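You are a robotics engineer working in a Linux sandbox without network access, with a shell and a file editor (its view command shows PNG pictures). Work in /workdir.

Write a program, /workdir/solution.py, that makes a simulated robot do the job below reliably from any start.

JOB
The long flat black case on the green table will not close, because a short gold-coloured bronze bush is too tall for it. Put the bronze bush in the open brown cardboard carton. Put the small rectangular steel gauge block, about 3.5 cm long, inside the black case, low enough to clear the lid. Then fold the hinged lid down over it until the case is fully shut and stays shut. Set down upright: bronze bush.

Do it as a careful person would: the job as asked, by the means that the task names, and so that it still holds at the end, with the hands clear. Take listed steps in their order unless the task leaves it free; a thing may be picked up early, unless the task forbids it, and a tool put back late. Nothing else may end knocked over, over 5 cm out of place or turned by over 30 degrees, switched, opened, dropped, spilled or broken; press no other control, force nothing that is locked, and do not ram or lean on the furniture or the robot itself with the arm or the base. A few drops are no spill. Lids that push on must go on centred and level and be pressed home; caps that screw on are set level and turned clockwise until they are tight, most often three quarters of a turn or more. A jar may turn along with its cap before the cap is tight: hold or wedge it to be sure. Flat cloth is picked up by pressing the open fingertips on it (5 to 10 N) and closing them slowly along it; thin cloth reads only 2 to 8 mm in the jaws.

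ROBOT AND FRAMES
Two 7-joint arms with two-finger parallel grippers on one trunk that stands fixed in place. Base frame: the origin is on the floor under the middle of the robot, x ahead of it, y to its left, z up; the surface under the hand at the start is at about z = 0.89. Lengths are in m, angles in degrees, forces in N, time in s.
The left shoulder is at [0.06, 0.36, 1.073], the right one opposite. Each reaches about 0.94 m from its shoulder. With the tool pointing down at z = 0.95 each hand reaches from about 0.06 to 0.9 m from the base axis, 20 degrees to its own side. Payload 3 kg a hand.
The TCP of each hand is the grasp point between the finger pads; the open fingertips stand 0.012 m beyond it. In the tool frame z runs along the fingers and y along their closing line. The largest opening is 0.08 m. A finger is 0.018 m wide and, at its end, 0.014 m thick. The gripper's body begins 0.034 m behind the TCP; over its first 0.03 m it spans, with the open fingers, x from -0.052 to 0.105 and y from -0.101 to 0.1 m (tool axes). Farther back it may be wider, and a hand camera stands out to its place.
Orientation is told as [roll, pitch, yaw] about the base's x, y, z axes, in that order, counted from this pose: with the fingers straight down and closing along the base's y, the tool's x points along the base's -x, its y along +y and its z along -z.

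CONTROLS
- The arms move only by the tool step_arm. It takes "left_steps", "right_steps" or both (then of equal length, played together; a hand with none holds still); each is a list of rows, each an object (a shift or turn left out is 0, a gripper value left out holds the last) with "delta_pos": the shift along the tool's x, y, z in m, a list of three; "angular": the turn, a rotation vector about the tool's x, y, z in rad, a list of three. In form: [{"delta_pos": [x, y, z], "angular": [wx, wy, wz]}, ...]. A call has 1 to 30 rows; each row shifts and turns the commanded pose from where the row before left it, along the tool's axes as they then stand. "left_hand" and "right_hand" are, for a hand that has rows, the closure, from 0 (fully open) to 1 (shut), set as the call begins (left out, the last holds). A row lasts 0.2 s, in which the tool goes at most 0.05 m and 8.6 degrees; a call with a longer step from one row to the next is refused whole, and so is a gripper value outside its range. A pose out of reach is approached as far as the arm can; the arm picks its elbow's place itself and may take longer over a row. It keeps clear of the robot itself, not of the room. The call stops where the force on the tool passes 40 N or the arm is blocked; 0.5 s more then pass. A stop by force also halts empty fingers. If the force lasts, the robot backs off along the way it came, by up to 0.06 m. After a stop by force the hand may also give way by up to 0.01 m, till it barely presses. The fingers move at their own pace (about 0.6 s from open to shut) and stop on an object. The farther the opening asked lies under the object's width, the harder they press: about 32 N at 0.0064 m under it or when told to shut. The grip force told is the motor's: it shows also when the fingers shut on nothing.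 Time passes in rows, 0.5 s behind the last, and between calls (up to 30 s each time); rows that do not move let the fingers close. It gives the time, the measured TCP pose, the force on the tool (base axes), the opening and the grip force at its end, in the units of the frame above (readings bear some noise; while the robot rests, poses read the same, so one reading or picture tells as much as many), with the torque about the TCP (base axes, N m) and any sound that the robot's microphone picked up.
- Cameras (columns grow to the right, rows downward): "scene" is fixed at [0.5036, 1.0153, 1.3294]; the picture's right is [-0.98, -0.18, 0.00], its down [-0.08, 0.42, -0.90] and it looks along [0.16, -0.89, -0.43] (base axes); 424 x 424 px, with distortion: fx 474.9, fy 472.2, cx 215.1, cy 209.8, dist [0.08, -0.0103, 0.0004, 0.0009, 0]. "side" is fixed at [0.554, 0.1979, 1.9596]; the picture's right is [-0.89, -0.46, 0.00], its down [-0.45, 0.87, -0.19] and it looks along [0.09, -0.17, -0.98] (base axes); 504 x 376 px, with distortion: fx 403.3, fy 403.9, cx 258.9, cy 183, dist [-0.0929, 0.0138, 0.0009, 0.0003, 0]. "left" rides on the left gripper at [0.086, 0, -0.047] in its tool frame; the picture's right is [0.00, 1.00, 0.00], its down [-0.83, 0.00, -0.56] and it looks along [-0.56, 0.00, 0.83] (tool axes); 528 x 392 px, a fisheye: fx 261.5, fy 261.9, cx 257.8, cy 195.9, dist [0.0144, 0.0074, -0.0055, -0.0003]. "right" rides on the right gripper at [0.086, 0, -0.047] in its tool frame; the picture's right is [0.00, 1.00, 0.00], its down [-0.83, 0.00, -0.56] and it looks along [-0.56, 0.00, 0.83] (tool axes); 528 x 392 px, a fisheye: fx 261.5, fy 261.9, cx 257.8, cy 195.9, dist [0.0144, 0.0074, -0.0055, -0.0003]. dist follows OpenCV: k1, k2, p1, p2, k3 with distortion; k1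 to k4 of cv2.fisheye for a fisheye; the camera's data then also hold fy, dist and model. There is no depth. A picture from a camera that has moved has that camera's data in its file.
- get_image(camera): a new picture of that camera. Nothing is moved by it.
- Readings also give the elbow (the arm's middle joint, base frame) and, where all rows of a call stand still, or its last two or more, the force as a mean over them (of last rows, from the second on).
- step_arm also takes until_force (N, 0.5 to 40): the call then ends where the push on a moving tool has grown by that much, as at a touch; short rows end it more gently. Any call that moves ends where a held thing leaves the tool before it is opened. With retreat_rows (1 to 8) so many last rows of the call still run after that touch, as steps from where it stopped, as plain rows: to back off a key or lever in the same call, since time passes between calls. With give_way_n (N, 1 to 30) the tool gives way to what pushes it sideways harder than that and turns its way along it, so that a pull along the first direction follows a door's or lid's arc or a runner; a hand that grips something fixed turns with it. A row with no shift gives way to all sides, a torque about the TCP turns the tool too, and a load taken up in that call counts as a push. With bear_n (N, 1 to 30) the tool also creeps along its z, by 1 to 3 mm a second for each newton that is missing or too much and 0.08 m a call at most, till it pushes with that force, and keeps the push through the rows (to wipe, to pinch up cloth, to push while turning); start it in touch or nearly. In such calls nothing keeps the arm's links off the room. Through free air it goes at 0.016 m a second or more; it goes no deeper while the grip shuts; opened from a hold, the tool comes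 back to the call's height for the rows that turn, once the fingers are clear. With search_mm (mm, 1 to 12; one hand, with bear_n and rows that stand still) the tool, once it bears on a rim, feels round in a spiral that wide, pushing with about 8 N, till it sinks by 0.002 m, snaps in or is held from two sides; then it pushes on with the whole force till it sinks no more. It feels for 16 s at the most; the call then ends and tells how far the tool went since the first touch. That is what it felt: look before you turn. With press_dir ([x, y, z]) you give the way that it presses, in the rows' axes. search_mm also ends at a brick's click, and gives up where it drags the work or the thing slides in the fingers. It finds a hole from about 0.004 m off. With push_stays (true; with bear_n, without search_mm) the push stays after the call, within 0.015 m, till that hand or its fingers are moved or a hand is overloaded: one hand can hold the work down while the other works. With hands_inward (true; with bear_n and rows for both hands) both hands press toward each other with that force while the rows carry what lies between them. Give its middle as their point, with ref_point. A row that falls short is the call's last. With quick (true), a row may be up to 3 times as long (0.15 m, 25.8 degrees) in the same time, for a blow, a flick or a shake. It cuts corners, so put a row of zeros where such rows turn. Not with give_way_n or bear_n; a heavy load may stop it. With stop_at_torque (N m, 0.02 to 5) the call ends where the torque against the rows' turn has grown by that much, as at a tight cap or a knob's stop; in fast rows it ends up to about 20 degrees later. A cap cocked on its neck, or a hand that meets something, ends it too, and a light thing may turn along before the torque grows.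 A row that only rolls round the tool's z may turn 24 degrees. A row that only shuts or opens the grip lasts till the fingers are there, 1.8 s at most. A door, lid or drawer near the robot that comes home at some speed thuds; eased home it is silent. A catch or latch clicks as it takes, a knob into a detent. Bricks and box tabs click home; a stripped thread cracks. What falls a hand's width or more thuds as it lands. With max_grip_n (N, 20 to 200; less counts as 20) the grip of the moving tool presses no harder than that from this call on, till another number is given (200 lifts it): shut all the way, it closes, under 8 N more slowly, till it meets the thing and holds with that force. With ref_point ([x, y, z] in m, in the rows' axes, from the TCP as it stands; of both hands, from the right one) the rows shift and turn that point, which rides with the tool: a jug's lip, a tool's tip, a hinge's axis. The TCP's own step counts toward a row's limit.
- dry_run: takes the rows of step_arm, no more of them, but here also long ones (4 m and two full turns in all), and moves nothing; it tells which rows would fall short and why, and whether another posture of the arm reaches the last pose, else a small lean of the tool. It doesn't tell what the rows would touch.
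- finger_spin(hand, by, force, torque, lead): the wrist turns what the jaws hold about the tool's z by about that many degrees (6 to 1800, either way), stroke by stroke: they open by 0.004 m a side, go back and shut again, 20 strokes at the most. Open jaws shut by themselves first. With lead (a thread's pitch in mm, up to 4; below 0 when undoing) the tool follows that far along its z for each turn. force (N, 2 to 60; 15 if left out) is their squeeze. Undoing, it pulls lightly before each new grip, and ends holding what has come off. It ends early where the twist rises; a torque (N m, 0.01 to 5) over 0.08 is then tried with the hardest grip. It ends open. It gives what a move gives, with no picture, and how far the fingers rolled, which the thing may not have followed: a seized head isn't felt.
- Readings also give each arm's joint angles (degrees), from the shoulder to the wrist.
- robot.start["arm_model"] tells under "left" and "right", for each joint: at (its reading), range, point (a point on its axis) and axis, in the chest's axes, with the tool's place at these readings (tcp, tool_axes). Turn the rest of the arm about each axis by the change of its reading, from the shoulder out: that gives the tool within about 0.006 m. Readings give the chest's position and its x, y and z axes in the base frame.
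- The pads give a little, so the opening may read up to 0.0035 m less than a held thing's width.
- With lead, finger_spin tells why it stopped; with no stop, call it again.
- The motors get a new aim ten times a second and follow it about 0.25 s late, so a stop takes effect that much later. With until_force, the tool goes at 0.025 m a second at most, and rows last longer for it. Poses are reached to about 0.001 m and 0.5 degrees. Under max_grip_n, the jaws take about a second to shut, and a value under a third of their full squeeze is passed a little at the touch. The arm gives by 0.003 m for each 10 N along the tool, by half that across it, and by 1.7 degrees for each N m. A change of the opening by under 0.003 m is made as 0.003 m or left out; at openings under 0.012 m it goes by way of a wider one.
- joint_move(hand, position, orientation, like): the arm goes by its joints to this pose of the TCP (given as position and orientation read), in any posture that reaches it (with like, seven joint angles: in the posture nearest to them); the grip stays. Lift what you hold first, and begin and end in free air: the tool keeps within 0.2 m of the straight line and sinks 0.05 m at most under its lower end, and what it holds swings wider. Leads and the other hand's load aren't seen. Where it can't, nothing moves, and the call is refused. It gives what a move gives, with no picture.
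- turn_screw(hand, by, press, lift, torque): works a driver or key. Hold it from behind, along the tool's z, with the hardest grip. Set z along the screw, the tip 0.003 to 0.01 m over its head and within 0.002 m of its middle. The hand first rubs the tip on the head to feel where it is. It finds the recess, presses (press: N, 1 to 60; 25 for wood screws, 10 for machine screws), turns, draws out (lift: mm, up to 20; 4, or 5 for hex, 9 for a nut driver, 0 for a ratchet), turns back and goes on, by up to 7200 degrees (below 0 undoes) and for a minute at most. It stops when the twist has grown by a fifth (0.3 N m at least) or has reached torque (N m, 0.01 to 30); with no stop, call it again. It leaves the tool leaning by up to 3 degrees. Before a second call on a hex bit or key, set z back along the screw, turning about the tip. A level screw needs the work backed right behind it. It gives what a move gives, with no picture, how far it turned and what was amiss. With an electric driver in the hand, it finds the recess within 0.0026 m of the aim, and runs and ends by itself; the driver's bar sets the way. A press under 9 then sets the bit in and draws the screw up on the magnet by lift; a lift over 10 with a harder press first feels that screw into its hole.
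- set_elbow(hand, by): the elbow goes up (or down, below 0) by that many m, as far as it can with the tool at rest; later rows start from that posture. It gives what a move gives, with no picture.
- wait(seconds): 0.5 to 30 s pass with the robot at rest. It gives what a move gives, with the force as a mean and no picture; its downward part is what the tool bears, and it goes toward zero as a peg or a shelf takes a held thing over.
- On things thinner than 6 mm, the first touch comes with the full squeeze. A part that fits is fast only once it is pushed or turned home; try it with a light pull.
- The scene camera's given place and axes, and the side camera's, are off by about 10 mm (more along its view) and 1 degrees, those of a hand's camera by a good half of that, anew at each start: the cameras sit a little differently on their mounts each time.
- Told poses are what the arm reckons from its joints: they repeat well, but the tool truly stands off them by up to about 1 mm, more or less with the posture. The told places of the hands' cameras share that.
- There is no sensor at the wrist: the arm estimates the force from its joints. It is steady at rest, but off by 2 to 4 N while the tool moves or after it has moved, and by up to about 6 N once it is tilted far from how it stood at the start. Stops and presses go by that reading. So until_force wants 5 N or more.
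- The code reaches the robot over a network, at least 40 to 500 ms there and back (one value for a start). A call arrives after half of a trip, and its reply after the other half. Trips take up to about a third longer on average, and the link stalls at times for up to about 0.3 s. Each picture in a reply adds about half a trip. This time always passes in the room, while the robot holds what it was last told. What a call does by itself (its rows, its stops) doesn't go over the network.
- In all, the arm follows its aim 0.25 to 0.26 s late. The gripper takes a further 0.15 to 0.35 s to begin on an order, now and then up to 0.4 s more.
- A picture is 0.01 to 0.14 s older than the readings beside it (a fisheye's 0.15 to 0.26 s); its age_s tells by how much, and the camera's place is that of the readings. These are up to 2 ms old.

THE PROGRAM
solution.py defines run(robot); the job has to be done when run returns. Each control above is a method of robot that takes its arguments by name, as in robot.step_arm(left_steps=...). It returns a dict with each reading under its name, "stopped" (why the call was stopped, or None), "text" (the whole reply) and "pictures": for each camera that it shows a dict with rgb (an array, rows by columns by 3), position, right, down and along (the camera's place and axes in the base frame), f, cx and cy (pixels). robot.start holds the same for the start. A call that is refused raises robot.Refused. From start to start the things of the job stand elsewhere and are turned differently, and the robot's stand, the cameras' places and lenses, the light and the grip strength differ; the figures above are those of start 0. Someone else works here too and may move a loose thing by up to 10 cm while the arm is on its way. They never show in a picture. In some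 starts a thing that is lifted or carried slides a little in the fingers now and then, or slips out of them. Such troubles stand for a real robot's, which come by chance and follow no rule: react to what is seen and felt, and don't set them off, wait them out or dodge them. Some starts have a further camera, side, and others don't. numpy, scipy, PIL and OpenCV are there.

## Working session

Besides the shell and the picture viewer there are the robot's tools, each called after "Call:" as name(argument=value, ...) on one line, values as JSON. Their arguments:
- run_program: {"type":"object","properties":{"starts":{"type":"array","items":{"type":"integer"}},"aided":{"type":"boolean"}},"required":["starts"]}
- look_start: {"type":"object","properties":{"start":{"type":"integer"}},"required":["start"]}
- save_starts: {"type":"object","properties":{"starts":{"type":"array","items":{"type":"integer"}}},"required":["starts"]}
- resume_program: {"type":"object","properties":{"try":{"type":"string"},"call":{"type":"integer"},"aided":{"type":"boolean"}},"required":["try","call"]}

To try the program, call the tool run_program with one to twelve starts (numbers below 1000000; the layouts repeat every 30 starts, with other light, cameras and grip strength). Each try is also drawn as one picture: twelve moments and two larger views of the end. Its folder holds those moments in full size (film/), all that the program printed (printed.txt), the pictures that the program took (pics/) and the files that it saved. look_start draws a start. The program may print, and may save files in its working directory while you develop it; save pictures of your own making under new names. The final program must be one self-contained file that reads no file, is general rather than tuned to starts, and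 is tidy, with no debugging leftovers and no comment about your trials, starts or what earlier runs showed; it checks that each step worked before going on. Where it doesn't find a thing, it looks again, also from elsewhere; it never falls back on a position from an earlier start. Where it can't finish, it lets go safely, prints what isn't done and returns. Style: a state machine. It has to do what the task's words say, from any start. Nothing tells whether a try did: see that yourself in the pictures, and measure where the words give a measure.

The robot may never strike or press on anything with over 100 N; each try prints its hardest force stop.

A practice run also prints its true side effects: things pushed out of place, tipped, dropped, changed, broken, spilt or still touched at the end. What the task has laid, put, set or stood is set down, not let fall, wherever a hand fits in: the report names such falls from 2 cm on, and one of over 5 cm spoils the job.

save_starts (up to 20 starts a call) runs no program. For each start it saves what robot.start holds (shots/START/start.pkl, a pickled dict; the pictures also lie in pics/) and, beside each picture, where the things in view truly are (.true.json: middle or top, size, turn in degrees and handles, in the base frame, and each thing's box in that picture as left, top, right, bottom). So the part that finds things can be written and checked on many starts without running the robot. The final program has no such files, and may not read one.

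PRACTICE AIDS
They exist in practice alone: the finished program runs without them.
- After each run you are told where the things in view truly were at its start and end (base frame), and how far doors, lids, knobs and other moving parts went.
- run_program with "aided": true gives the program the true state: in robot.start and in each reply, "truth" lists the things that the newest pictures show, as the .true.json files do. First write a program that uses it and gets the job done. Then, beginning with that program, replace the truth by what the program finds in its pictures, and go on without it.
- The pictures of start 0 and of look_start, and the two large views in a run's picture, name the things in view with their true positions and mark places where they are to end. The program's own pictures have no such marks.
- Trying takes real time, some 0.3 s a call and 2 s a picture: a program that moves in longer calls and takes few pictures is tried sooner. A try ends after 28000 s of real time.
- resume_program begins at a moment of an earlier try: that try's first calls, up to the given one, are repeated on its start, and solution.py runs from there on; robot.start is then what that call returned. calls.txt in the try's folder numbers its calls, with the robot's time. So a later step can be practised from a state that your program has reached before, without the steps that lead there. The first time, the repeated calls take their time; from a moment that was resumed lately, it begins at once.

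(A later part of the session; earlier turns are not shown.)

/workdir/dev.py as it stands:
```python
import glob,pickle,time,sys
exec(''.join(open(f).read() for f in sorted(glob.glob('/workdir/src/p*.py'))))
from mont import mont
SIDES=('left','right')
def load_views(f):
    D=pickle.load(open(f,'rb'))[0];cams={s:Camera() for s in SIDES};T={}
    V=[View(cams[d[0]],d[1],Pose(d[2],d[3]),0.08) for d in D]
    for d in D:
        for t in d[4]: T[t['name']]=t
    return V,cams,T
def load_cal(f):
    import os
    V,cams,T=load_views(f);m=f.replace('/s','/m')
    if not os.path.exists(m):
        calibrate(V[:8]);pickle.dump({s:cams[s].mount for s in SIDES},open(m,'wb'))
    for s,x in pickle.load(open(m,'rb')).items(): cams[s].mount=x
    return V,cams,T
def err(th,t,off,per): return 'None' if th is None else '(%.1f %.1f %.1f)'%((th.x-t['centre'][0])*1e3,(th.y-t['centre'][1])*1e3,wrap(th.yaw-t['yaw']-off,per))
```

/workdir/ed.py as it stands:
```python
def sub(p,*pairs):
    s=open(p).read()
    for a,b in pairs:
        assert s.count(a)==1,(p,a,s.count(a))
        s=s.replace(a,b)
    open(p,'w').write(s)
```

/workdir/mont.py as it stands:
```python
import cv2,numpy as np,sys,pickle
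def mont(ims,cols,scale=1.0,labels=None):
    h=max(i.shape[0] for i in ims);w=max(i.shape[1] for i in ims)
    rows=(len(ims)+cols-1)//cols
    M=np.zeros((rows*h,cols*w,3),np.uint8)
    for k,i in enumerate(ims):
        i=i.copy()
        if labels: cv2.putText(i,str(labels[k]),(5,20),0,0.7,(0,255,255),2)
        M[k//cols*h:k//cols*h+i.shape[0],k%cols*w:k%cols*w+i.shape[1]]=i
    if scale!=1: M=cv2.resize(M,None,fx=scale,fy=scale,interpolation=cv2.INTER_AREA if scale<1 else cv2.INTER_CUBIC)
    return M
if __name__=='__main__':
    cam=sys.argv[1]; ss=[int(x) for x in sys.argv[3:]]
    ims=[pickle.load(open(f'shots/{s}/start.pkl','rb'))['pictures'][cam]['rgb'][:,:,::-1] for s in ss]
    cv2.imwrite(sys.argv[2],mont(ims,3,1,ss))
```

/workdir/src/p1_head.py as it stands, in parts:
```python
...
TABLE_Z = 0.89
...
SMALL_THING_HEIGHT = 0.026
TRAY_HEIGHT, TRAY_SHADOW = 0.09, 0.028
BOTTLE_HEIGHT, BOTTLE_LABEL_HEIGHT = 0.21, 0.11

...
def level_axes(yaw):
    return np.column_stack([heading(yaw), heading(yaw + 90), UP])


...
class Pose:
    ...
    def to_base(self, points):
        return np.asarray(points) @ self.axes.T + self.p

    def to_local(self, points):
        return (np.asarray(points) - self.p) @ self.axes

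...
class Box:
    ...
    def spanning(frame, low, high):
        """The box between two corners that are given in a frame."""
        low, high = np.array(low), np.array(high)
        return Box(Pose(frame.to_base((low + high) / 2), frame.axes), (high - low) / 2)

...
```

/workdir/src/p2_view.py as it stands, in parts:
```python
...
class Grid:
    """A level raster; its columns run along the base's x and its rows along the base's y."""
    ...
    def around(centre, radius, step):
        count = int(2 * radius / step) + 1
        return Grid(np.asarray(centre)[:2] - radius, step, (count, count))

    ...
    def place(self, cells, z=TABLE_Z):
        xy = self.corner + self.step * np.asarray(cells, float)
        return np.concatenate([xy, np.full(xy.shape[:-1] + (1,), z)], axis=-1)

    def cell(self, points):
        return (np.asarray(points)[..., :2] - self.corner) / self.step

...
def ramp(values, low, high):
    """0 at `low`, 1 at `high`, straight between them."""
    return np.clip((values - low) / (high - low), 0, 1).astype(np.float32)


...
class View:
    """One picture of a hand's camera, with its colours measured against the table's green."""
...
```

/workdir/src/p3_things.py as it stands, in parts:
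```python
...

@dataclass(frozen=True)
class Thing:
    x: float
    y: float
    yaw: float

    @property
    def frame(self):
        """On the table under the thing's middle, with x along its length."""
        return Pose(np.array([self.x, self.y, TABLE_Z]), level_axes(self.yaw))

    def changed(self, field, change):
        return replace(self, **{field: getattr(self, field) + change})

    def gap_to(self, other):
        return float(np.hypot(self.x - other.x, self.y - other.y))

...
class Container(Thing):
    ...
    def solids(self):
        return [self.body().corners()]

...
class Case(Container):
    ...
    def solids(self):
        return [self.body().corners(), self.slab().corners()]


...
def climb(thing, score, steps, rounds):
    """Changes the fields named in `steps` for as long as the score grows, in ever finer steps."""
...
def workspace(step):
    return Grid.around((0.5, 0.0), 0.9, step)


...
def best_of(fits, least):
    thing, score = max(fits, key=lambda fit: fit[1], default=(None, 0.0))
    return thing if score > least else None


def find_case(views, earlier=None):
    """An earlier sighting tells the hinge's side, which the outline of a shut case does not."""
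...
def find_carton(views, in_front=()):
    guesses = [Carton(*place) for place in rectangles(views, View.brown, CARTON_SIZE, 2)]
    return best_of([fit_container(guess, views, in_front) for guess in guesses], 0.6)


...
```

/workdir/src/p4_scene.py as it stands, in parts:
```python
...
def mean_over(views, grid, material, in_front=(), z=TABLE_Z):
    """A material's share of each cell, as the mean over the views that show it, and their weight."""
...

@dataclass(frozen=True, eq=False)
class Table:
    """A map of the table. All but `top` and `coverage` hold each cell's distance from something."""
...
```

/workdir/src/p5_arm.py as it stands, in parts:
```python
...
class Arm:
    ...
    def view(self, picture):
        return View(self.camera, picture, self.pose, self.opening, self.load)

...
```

View /workdir/runs/006_start0/film.png

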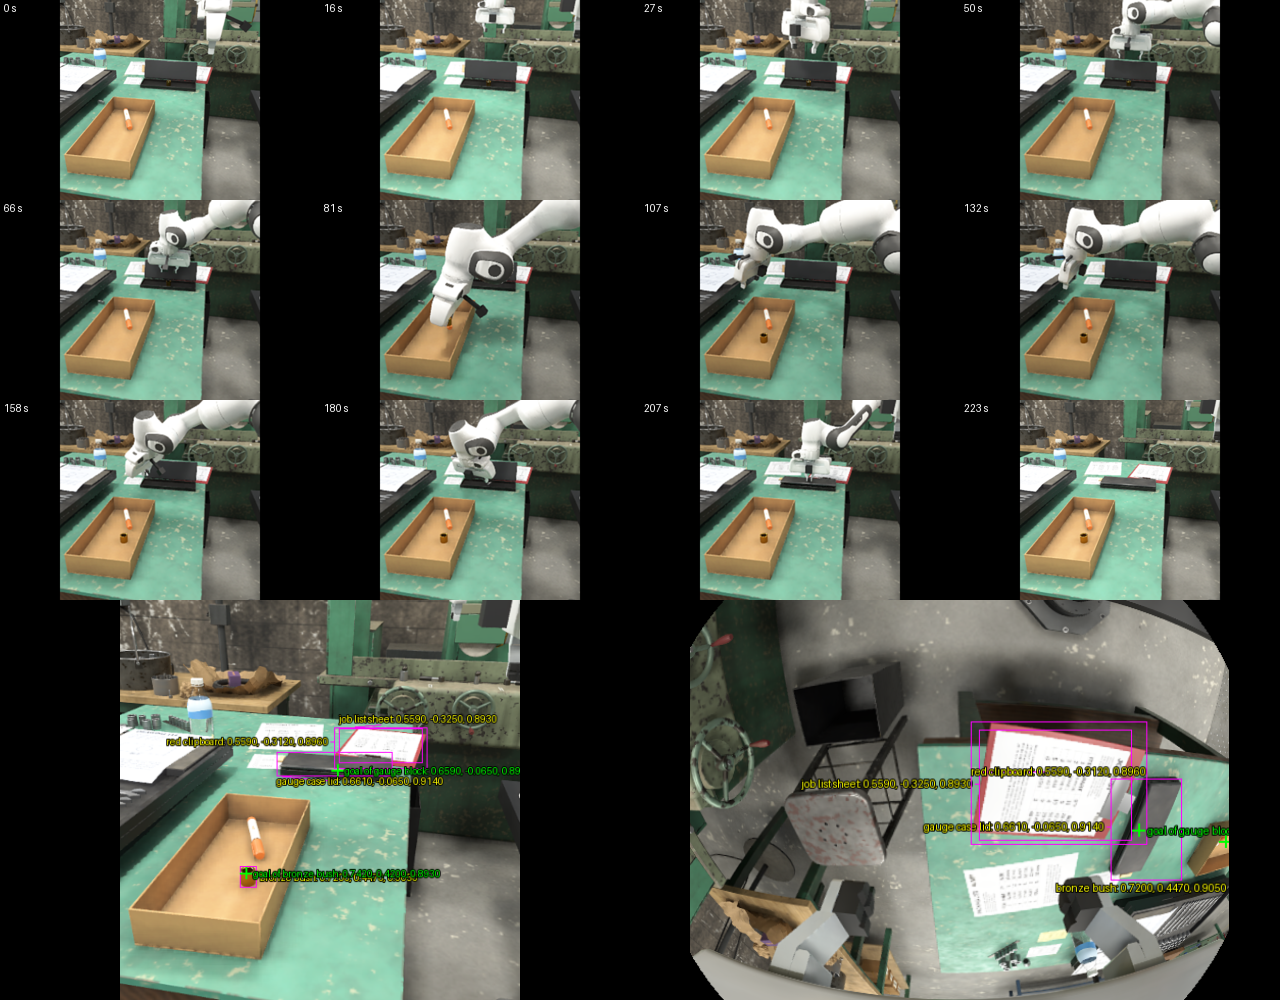

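```bash
cd /workdir && cat > t_shade.py <<'E'
from dev import *
ims=[]
for f in sorted(glob.glob('data/s*.pkl')):
    V,cams,T=load_cal(f);W=V[:8]
    case=find_case(W);carton=find_carton(W,case.solids());cont=case.solids()+carton.solids()
    grid=workspace(0.004)
    row=[]
    for z in (0,0.045,0.085):
        d,w=mean_over(W,grid,lambda v:ramp(v.light,-0.6,-0.9),cont,z=TABLE_Z+z)
        im=np.dstack([(d*255).astype(np.uint8)]*3);im[w==0]=(60,0,0)
        k=case.x-0.659 if abs(case.yaw)<20 else 0
        for p in ([0.917+k,case.y+0.064],[0.917+k+0.01,case.y+0.064+0.5]):
            cv2.circle(im,tuple(grid.cell(np.array(p)).astype(int)),2,(0,0,255),-1)
        cv2.circle(im,tuple(grid.cell(np.array(T['gauge block']['centre'])).astype(int)),2,(255,0,255),-1)
        ims.append(im[::-1,200:].copy())
cv2.imwrite('pics/a.png',mont(ims,6,1.0))
E
python3 t_shade.py
```

```text
(no output)
```

View /workdir/pics/a.png

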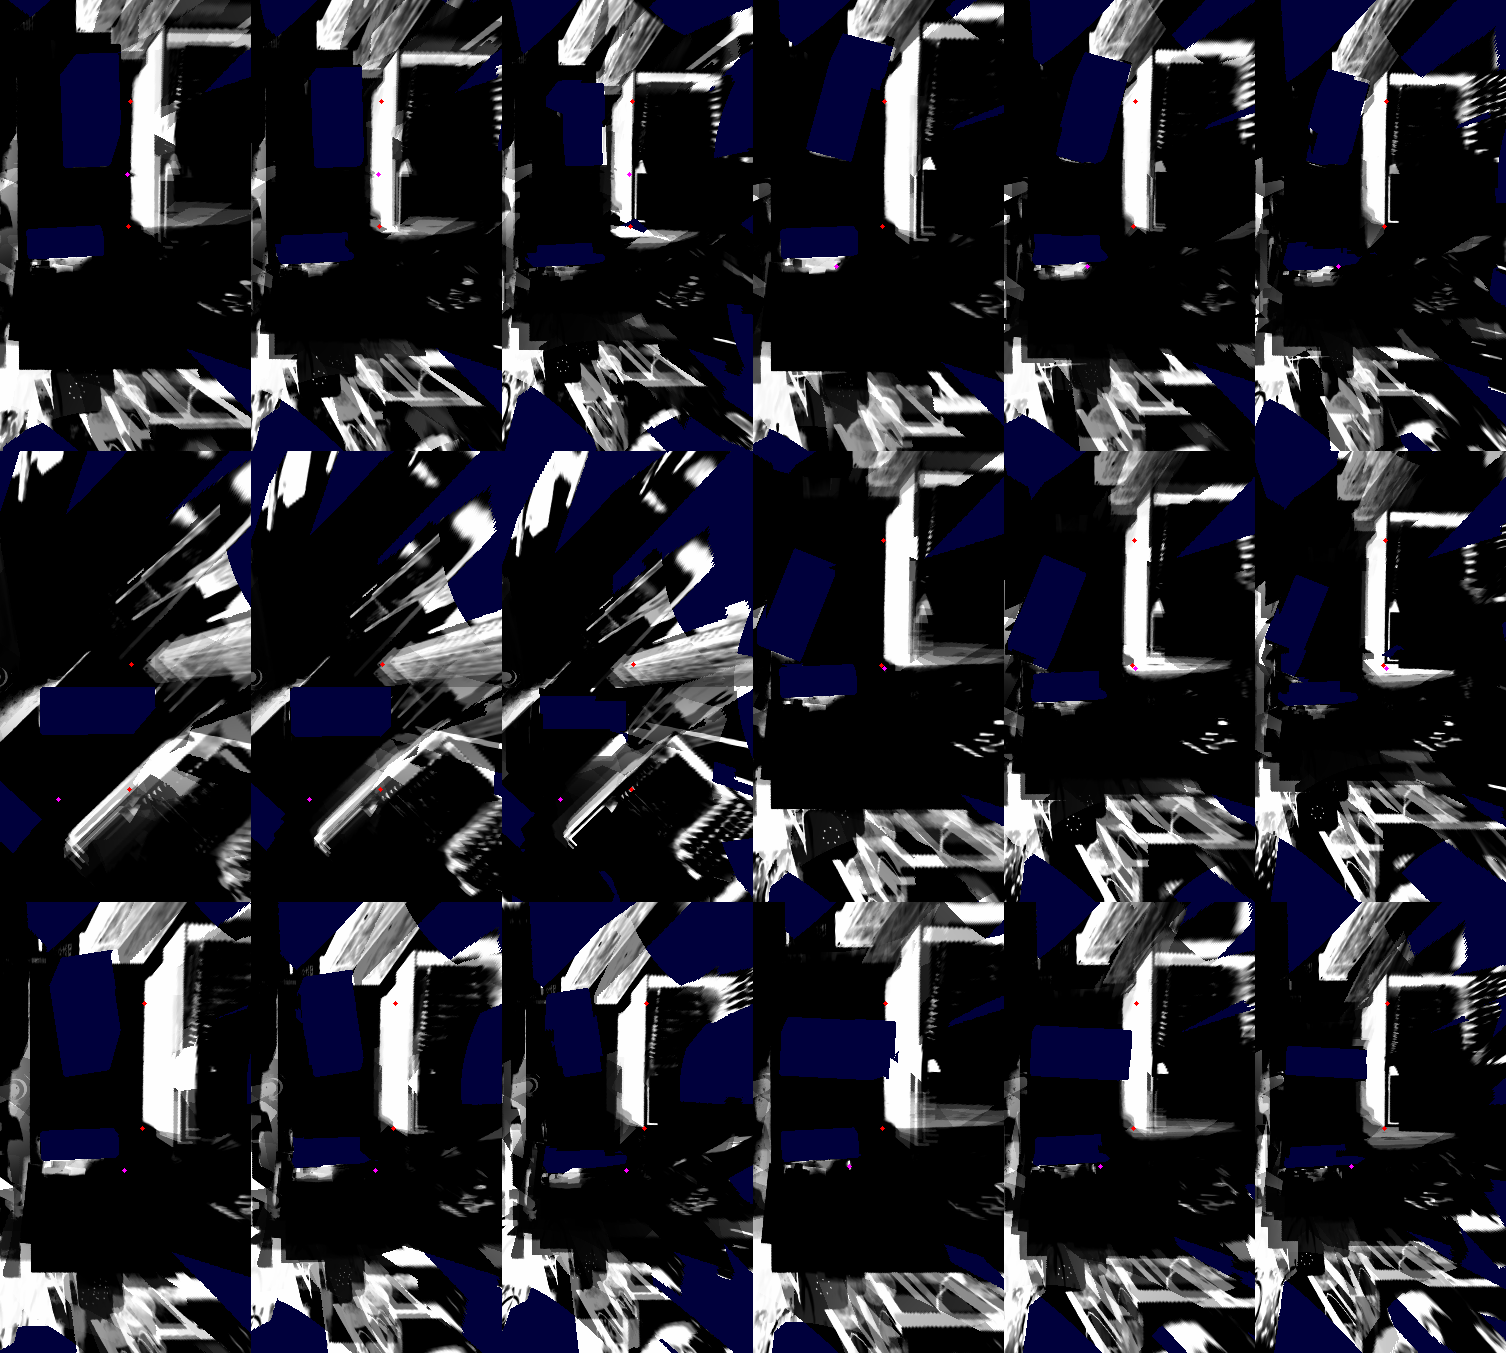

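```bash
cd /workdir && cat > t_shade.py <<'E'
from dev import *
ims=[]
for f in sorted(glob.glob('data/s*.pkl')):
    V,cams,T=load_cal(f);W=V[:8]
    case=find_case(W);carton=find_carton(W,case.solids());cont=case.solids()+carton.solids()
    c=case.frame.to_base((0.3,0.33,0))
    grid=Grid.around(c,0.42,0.002)
    im=np.dstack([mean_over(W,grid,lambda v:v.lens['rgb'][...,k].astype(np.float32),cont,z=TABLE_Z+0.085)[0] for k in (2,1,0)])
    im=(255*(im/255)**0.6).astype(np.uint8)
    ims.append(im[::-1].copy())
cv2.imwrite('pics/a.png',mont(ims,3,1.2))
E
python3 t_shade.py
```

```text
(no output)
```

View /workdir/pics/a.png

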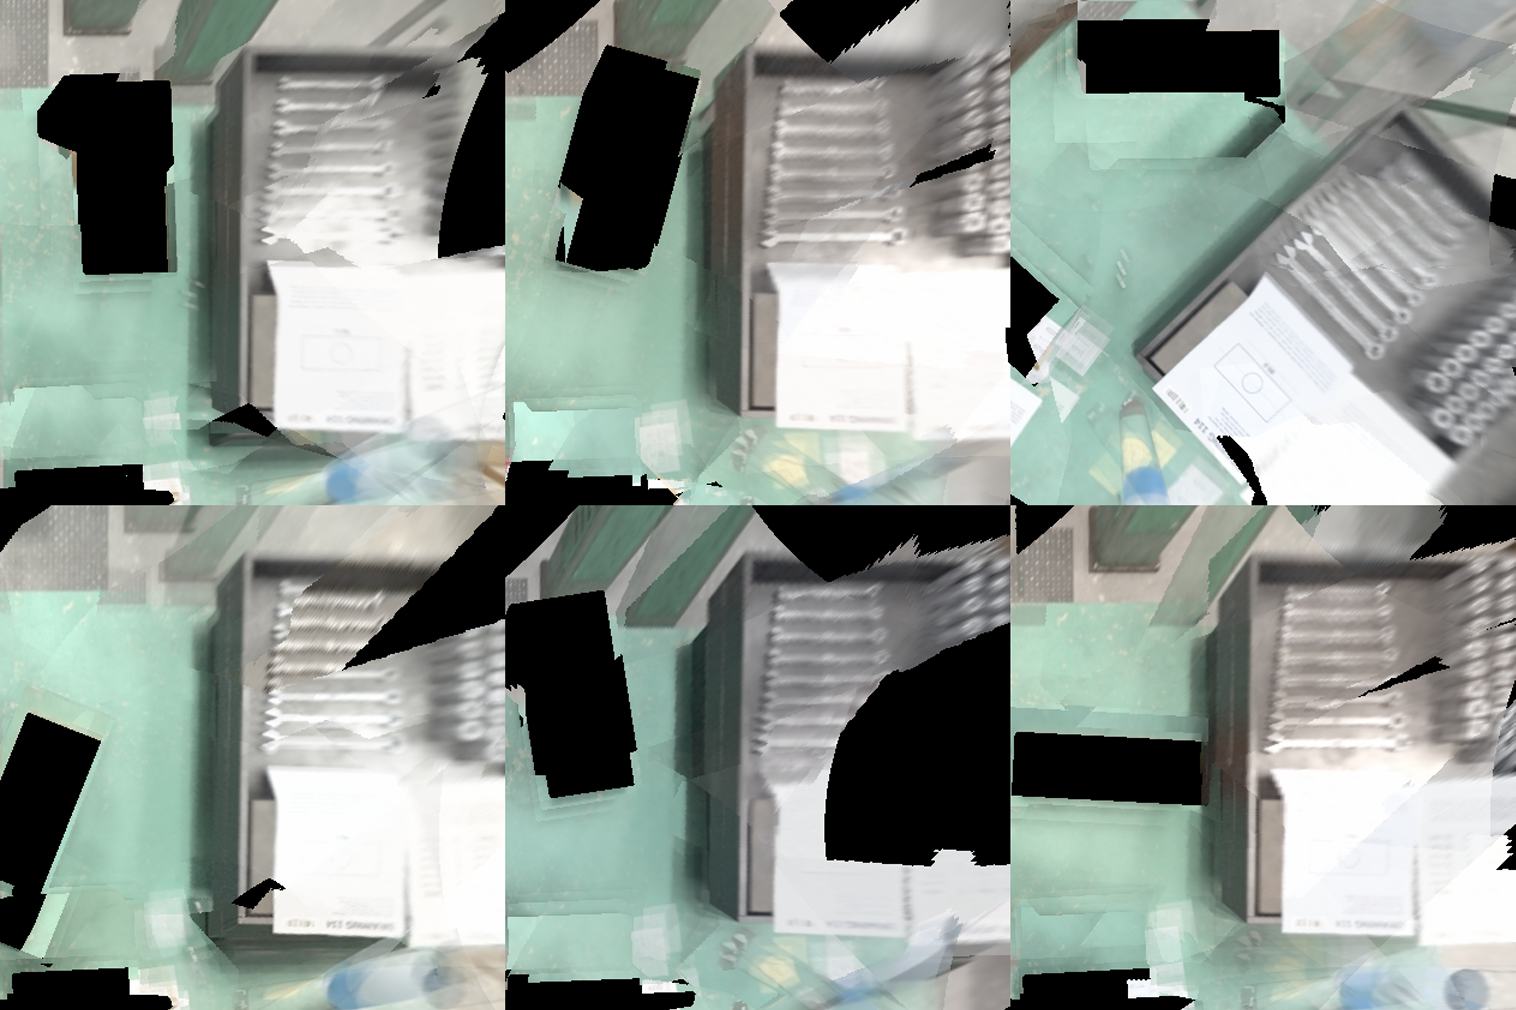

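```bash
cd /workdir && python3 - <<'E'
from ed import sub
sub('src/p1_head.py',("TRAY_HEIGHT, TRAY_SHADOW = 0.09, 0.028\n","TRAY_SIZE = (0.60, 0.40, 0.085)\nTRAY_OVERHANG, TRAY_UNDERSIDE = 0.055, 0.044\n"))
sub('src/p3_things.py',('''@dataclass(frozen=True)
class Block(Thing):''','''@dataclass(frozen=True)
class Tray(Thing):
    """The big tool tray. Its frame is under the middle of its overhanging front, with y into it."""

    def top(self):
        length, depth, height = TRAY_SIZE
        return Box.spanning(self.frame, (-length / 2, 0, TRAY_UNDERSIDE), (length / 2, depth, height))

    def base(self):
        """Its foot, taken a little longer for the papers that stick out of the tray."""
        length, depth, height = TRAY_SIZE
        return Box.spanning(self.frame, (-length / 2 - 0.03, TRAY_OVERHANG, 0), (length / 2 + 0.03, depth, height))


@dataclass(frozen=True)
class Block(Thing):'''))
sub('src/p4_scene.py',('''@dataclass(frozen=True, eq=False)
class Table:''','''def find_tray(views, in_front):
    """Finds the tray by its front rim: a long straight edge, dark before it and not green behind it."""
    def shade(view):
        return ramp(view.light, -0.3, -1.3)

    grid = workspace(0.004)
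    maps = [mean_over(views, grid, material, in_front, TABLE_Z + TRAY_SIZE[2])[0] for material in (shade, View.green)]
    strips = ((0, -0.012, 0.0, 1.0), (0, 0.0, 0.012, -1.0), (1, -0.16, -0.08, 0.3), (1, 0.0, 0.08, -0.6))
    along = np.linspace(-TRAY_SIZE[0] / 2, TRAY_SIZE[0] / 2, 100)
    samples = [np.array([(x, y, 0) for y in np.linspace(near, far, 7)[1::2] for x in along]) for _, near, far, _ in strips]

    def agreement(tray):
        cells = (grid.cell(tray.frame.to_base(points)).astype(np.float32)[None] for points in samples)
        return sum(weight * float(cv2.remap(maps[index], cell, None, cv2.INTER_LINEAR).mean())
                   for (index, _, _, weight), cell in zip(strips, cells))

    stencil, guesses = Grid.around((0, 0), 0.36, grid.step), []
    for yaw in range(-170, -9, 2):
        kernels = np.zeros((2, *stencil.shape), np.float32)
        for (index, _, _, weight), points in zip(strips, samples):
            columns, rows = np.round(stencil.cell(points @ level_axes(yaw).T)).astype(int).T
            np.add.at(kernels[index], (rows, columns), weight / len(points))
        _, score, _, cell = cv2.minMaxLoc(sum(cv2.filter2D(image, -1, kernel, borderType=cv2.BORDER_CONSTANT)
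                                              for image, kernel in zip(maps, kernels)))
        guesses.append((Tray(*grid.place(cell)[:2], yaw), score))
    guess = best_of(guesses, -np.inf)
    return best_of([climb(guess, agreement, dict(x=0.008, y=0.008, yaw=1.0), 4)], 0.3)


@dataclass(frozen=True, eq=False)
class Table:'''))
E
cat > t_shade.py <<'E'
from dev import *
import dev
b0=best_of
for f in sorted(glob.glob('data/s*.pkl')):
    V,cams,T=load_cal(f);W=V[:8]
    case=find_case(W);carton=find_carton(W,case.solids());cont=case.solids()+carton.solids()
    def b(fits,least):
        if len(fits)>20: print('   ',[(round(q.x,2),round(q.y,2),q.yaw,round(s,2)) for q,s in sorted(fits,key=lambda f:-f[1])[:12:2]])
        else: print('   ',fits)
        return b0(fits,least)
    dev.best_of=b
    t=time.time();tr=find_tray(W,cont);dev.best_of=b0
    print(f,tr,'%.1fs'%(time.time()-t),case.frame.to_local(tr.frame.to_base([(.3,0,0),(-.3,0,0)]))[:,:2].round(3).tolist(),tr.frame.to_base((.3,0,0)).round(3))
E
python3 t_shade.py
```

```text
    [(np.float64(0.92), np.float64(0.32), -92, 0.79), (np.float64(0.92), np.float64(0.26), -94, 0.55), (np.float64(0.91), np.float64(0.26), -96, 0.41), (np.float64(0.93), np.float64(0.22), -84, 0.35), (np.float64(0.12), np.float64(-0.23), -134, 0.34), (np.float64(0.11), np.float64(-0.24), -136, 0.3)]
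    [(Tray(x=np.float64(0.919), y=np.float64(0.31399999999999995), yaw=np.float64(-91.0)), 0.8655899842486179)]
data/s0.pkl Tray(x=np.float64(0.919), y=np.float64(0.31399999999999995), yaw=np.float64(-91.0)) 1.3s [[0.262, 0.067], [0.304, 0.665]] [0.914 0.014 0.89 ]
    [(np.float64(0.92), np.float64(0.3), -92, 0.79), (np.float64(0.92), np.float64(0.26), -94, 0.49), (np.float64(0.94), np.float64(0.2), -86, 0.44), (np.float64(0.94), np.float64(0.2), -84, 0.37), (np.float64(0.94), np.float64(0.2), -82, 0.31), (np.float64(0.94), np.float64(0.19), -80, 0.3)]
    [(Tray(x=np.float64(0.92), y=np.float64(0.30199999999999994), yaw=np.float64(-90.75)), 0.9054828684020322)]
data/s1.pkl Tray(x=np.float64(0.92), y=np.float64(0.30199999999999994), yaw=np.float64(-90.75)) 1.2s [[0.26, 0.059], [0.291, 0.658]] [0.916 0.002 0.89 ]
    [(np.float64(0.86), np.float64(-0.44), -136, 0.65), (np.float64(0.86), np.float64(-0.43), -134, 0.43), (np.float64(0.86), np.float64(-0.44), -130, 0.37), (np.float64(0.89), np.float64(-0.47), -140, 0.36), (np.float64(0.86), np.float64(-0.44), -128, 0.34), (np.float64(1.19), np.float64(-0.33), -46, 0.31)]
    [(Tray(x=np.float64(0.865), y=np.float64(-0.436), yaw=np.float64(-136.125)), 0.6274820142425597)]
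data/s11.pkl Tray(x=np.float64(0.865), y=np.float64(-0.436), yaw=np.float64(-136.125)) 1.2s [[0.258, 0.059], [0.298, 0.658]] [ 0.649 -0.644  0.89 ]
    [(np.float64(0.92), np.float64(0.35), -92, 0.94), (np.float64(0.92), np.float64(0.3), -94, 0.64), (np.float64(0.93), np.float64(0.31), -86, 0.5), (np.float64(0.16), np.float64(-0.38), -124, 0.46), (np.float64(0.93), np.float64(0.3), -84, 0.42), (np.float64(0.93), np.float64(0.3), -82, 0.38)]
    [(Tray(x=np.float64(0.919), y=np.float64(0.352), yaw=np.float64(-91.0)), 1.0197390878673303)]
data/s12.pkl Tray(x=np.float64(0.919), y=np.float64(0.352), yaw=np.float64(-91.0)) 1.2s [[0.262, 0.057], [0.3, 0.655]] [0.914 0.052 0.89 ]
    [(np.float64(0.97), np.float64(0.3), -92, 0.83), (np.float64(0.97), np.float64(0.32), -94, 0.56), (np.float64(0.98), np.float64(0.28), -86, 0.45), (np.float64(0.97), np.float64(0.32), -84, 0.39), (np.float64(0.96), np.float64(0.34), -98, 0.38), (np.float64(0.96), np.float64(0.29), -82, 0.35)]
    [(Tray(x=np.float64(0.9690000000000001), y=np.float64(0.30199999999999994), yaw=np.float64(-91.0)), 0.9012043414928484)]
data/s16.pkl Tray(x=np.float64(0.9690000000000001), y=np.float64(0.30199999999999994), yaw=np.float64(-91.0)) 1.4s [[0.256, 0.06], [0.29, 0.659]] [0.964 0.002 0.89 ]
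    [(np.float64(0.92), np.float64(0.28), -92, 0.78), (np.float64(0.92), np.float64(0.24), -88, 0.56), (np.float64(0.93), np.float64(0.27), -86, 0.44), (np.float64(0.93), np.float64(0.24), -84, 0.36), (np.float64(0.74), np.float64(-0.77), -56, 0.31), (np.float64(0.06), np.float64(0.28), -48, 0.31)]
    [(Tray(x=np.float64(0.919), y=np.float64(0.30199999999999994), yaw=np.float64(-90.625)), 0.9100169992423617)]
data/s7.pkl Tray(x=np.float64(0.919), y=np.float64(0.30199999999999994), yaw=np.float64(-90.625)) 1.5s [[0.258, 0.056], [0.296, 0.654]] [0.916 0.002 0.89 ]
```

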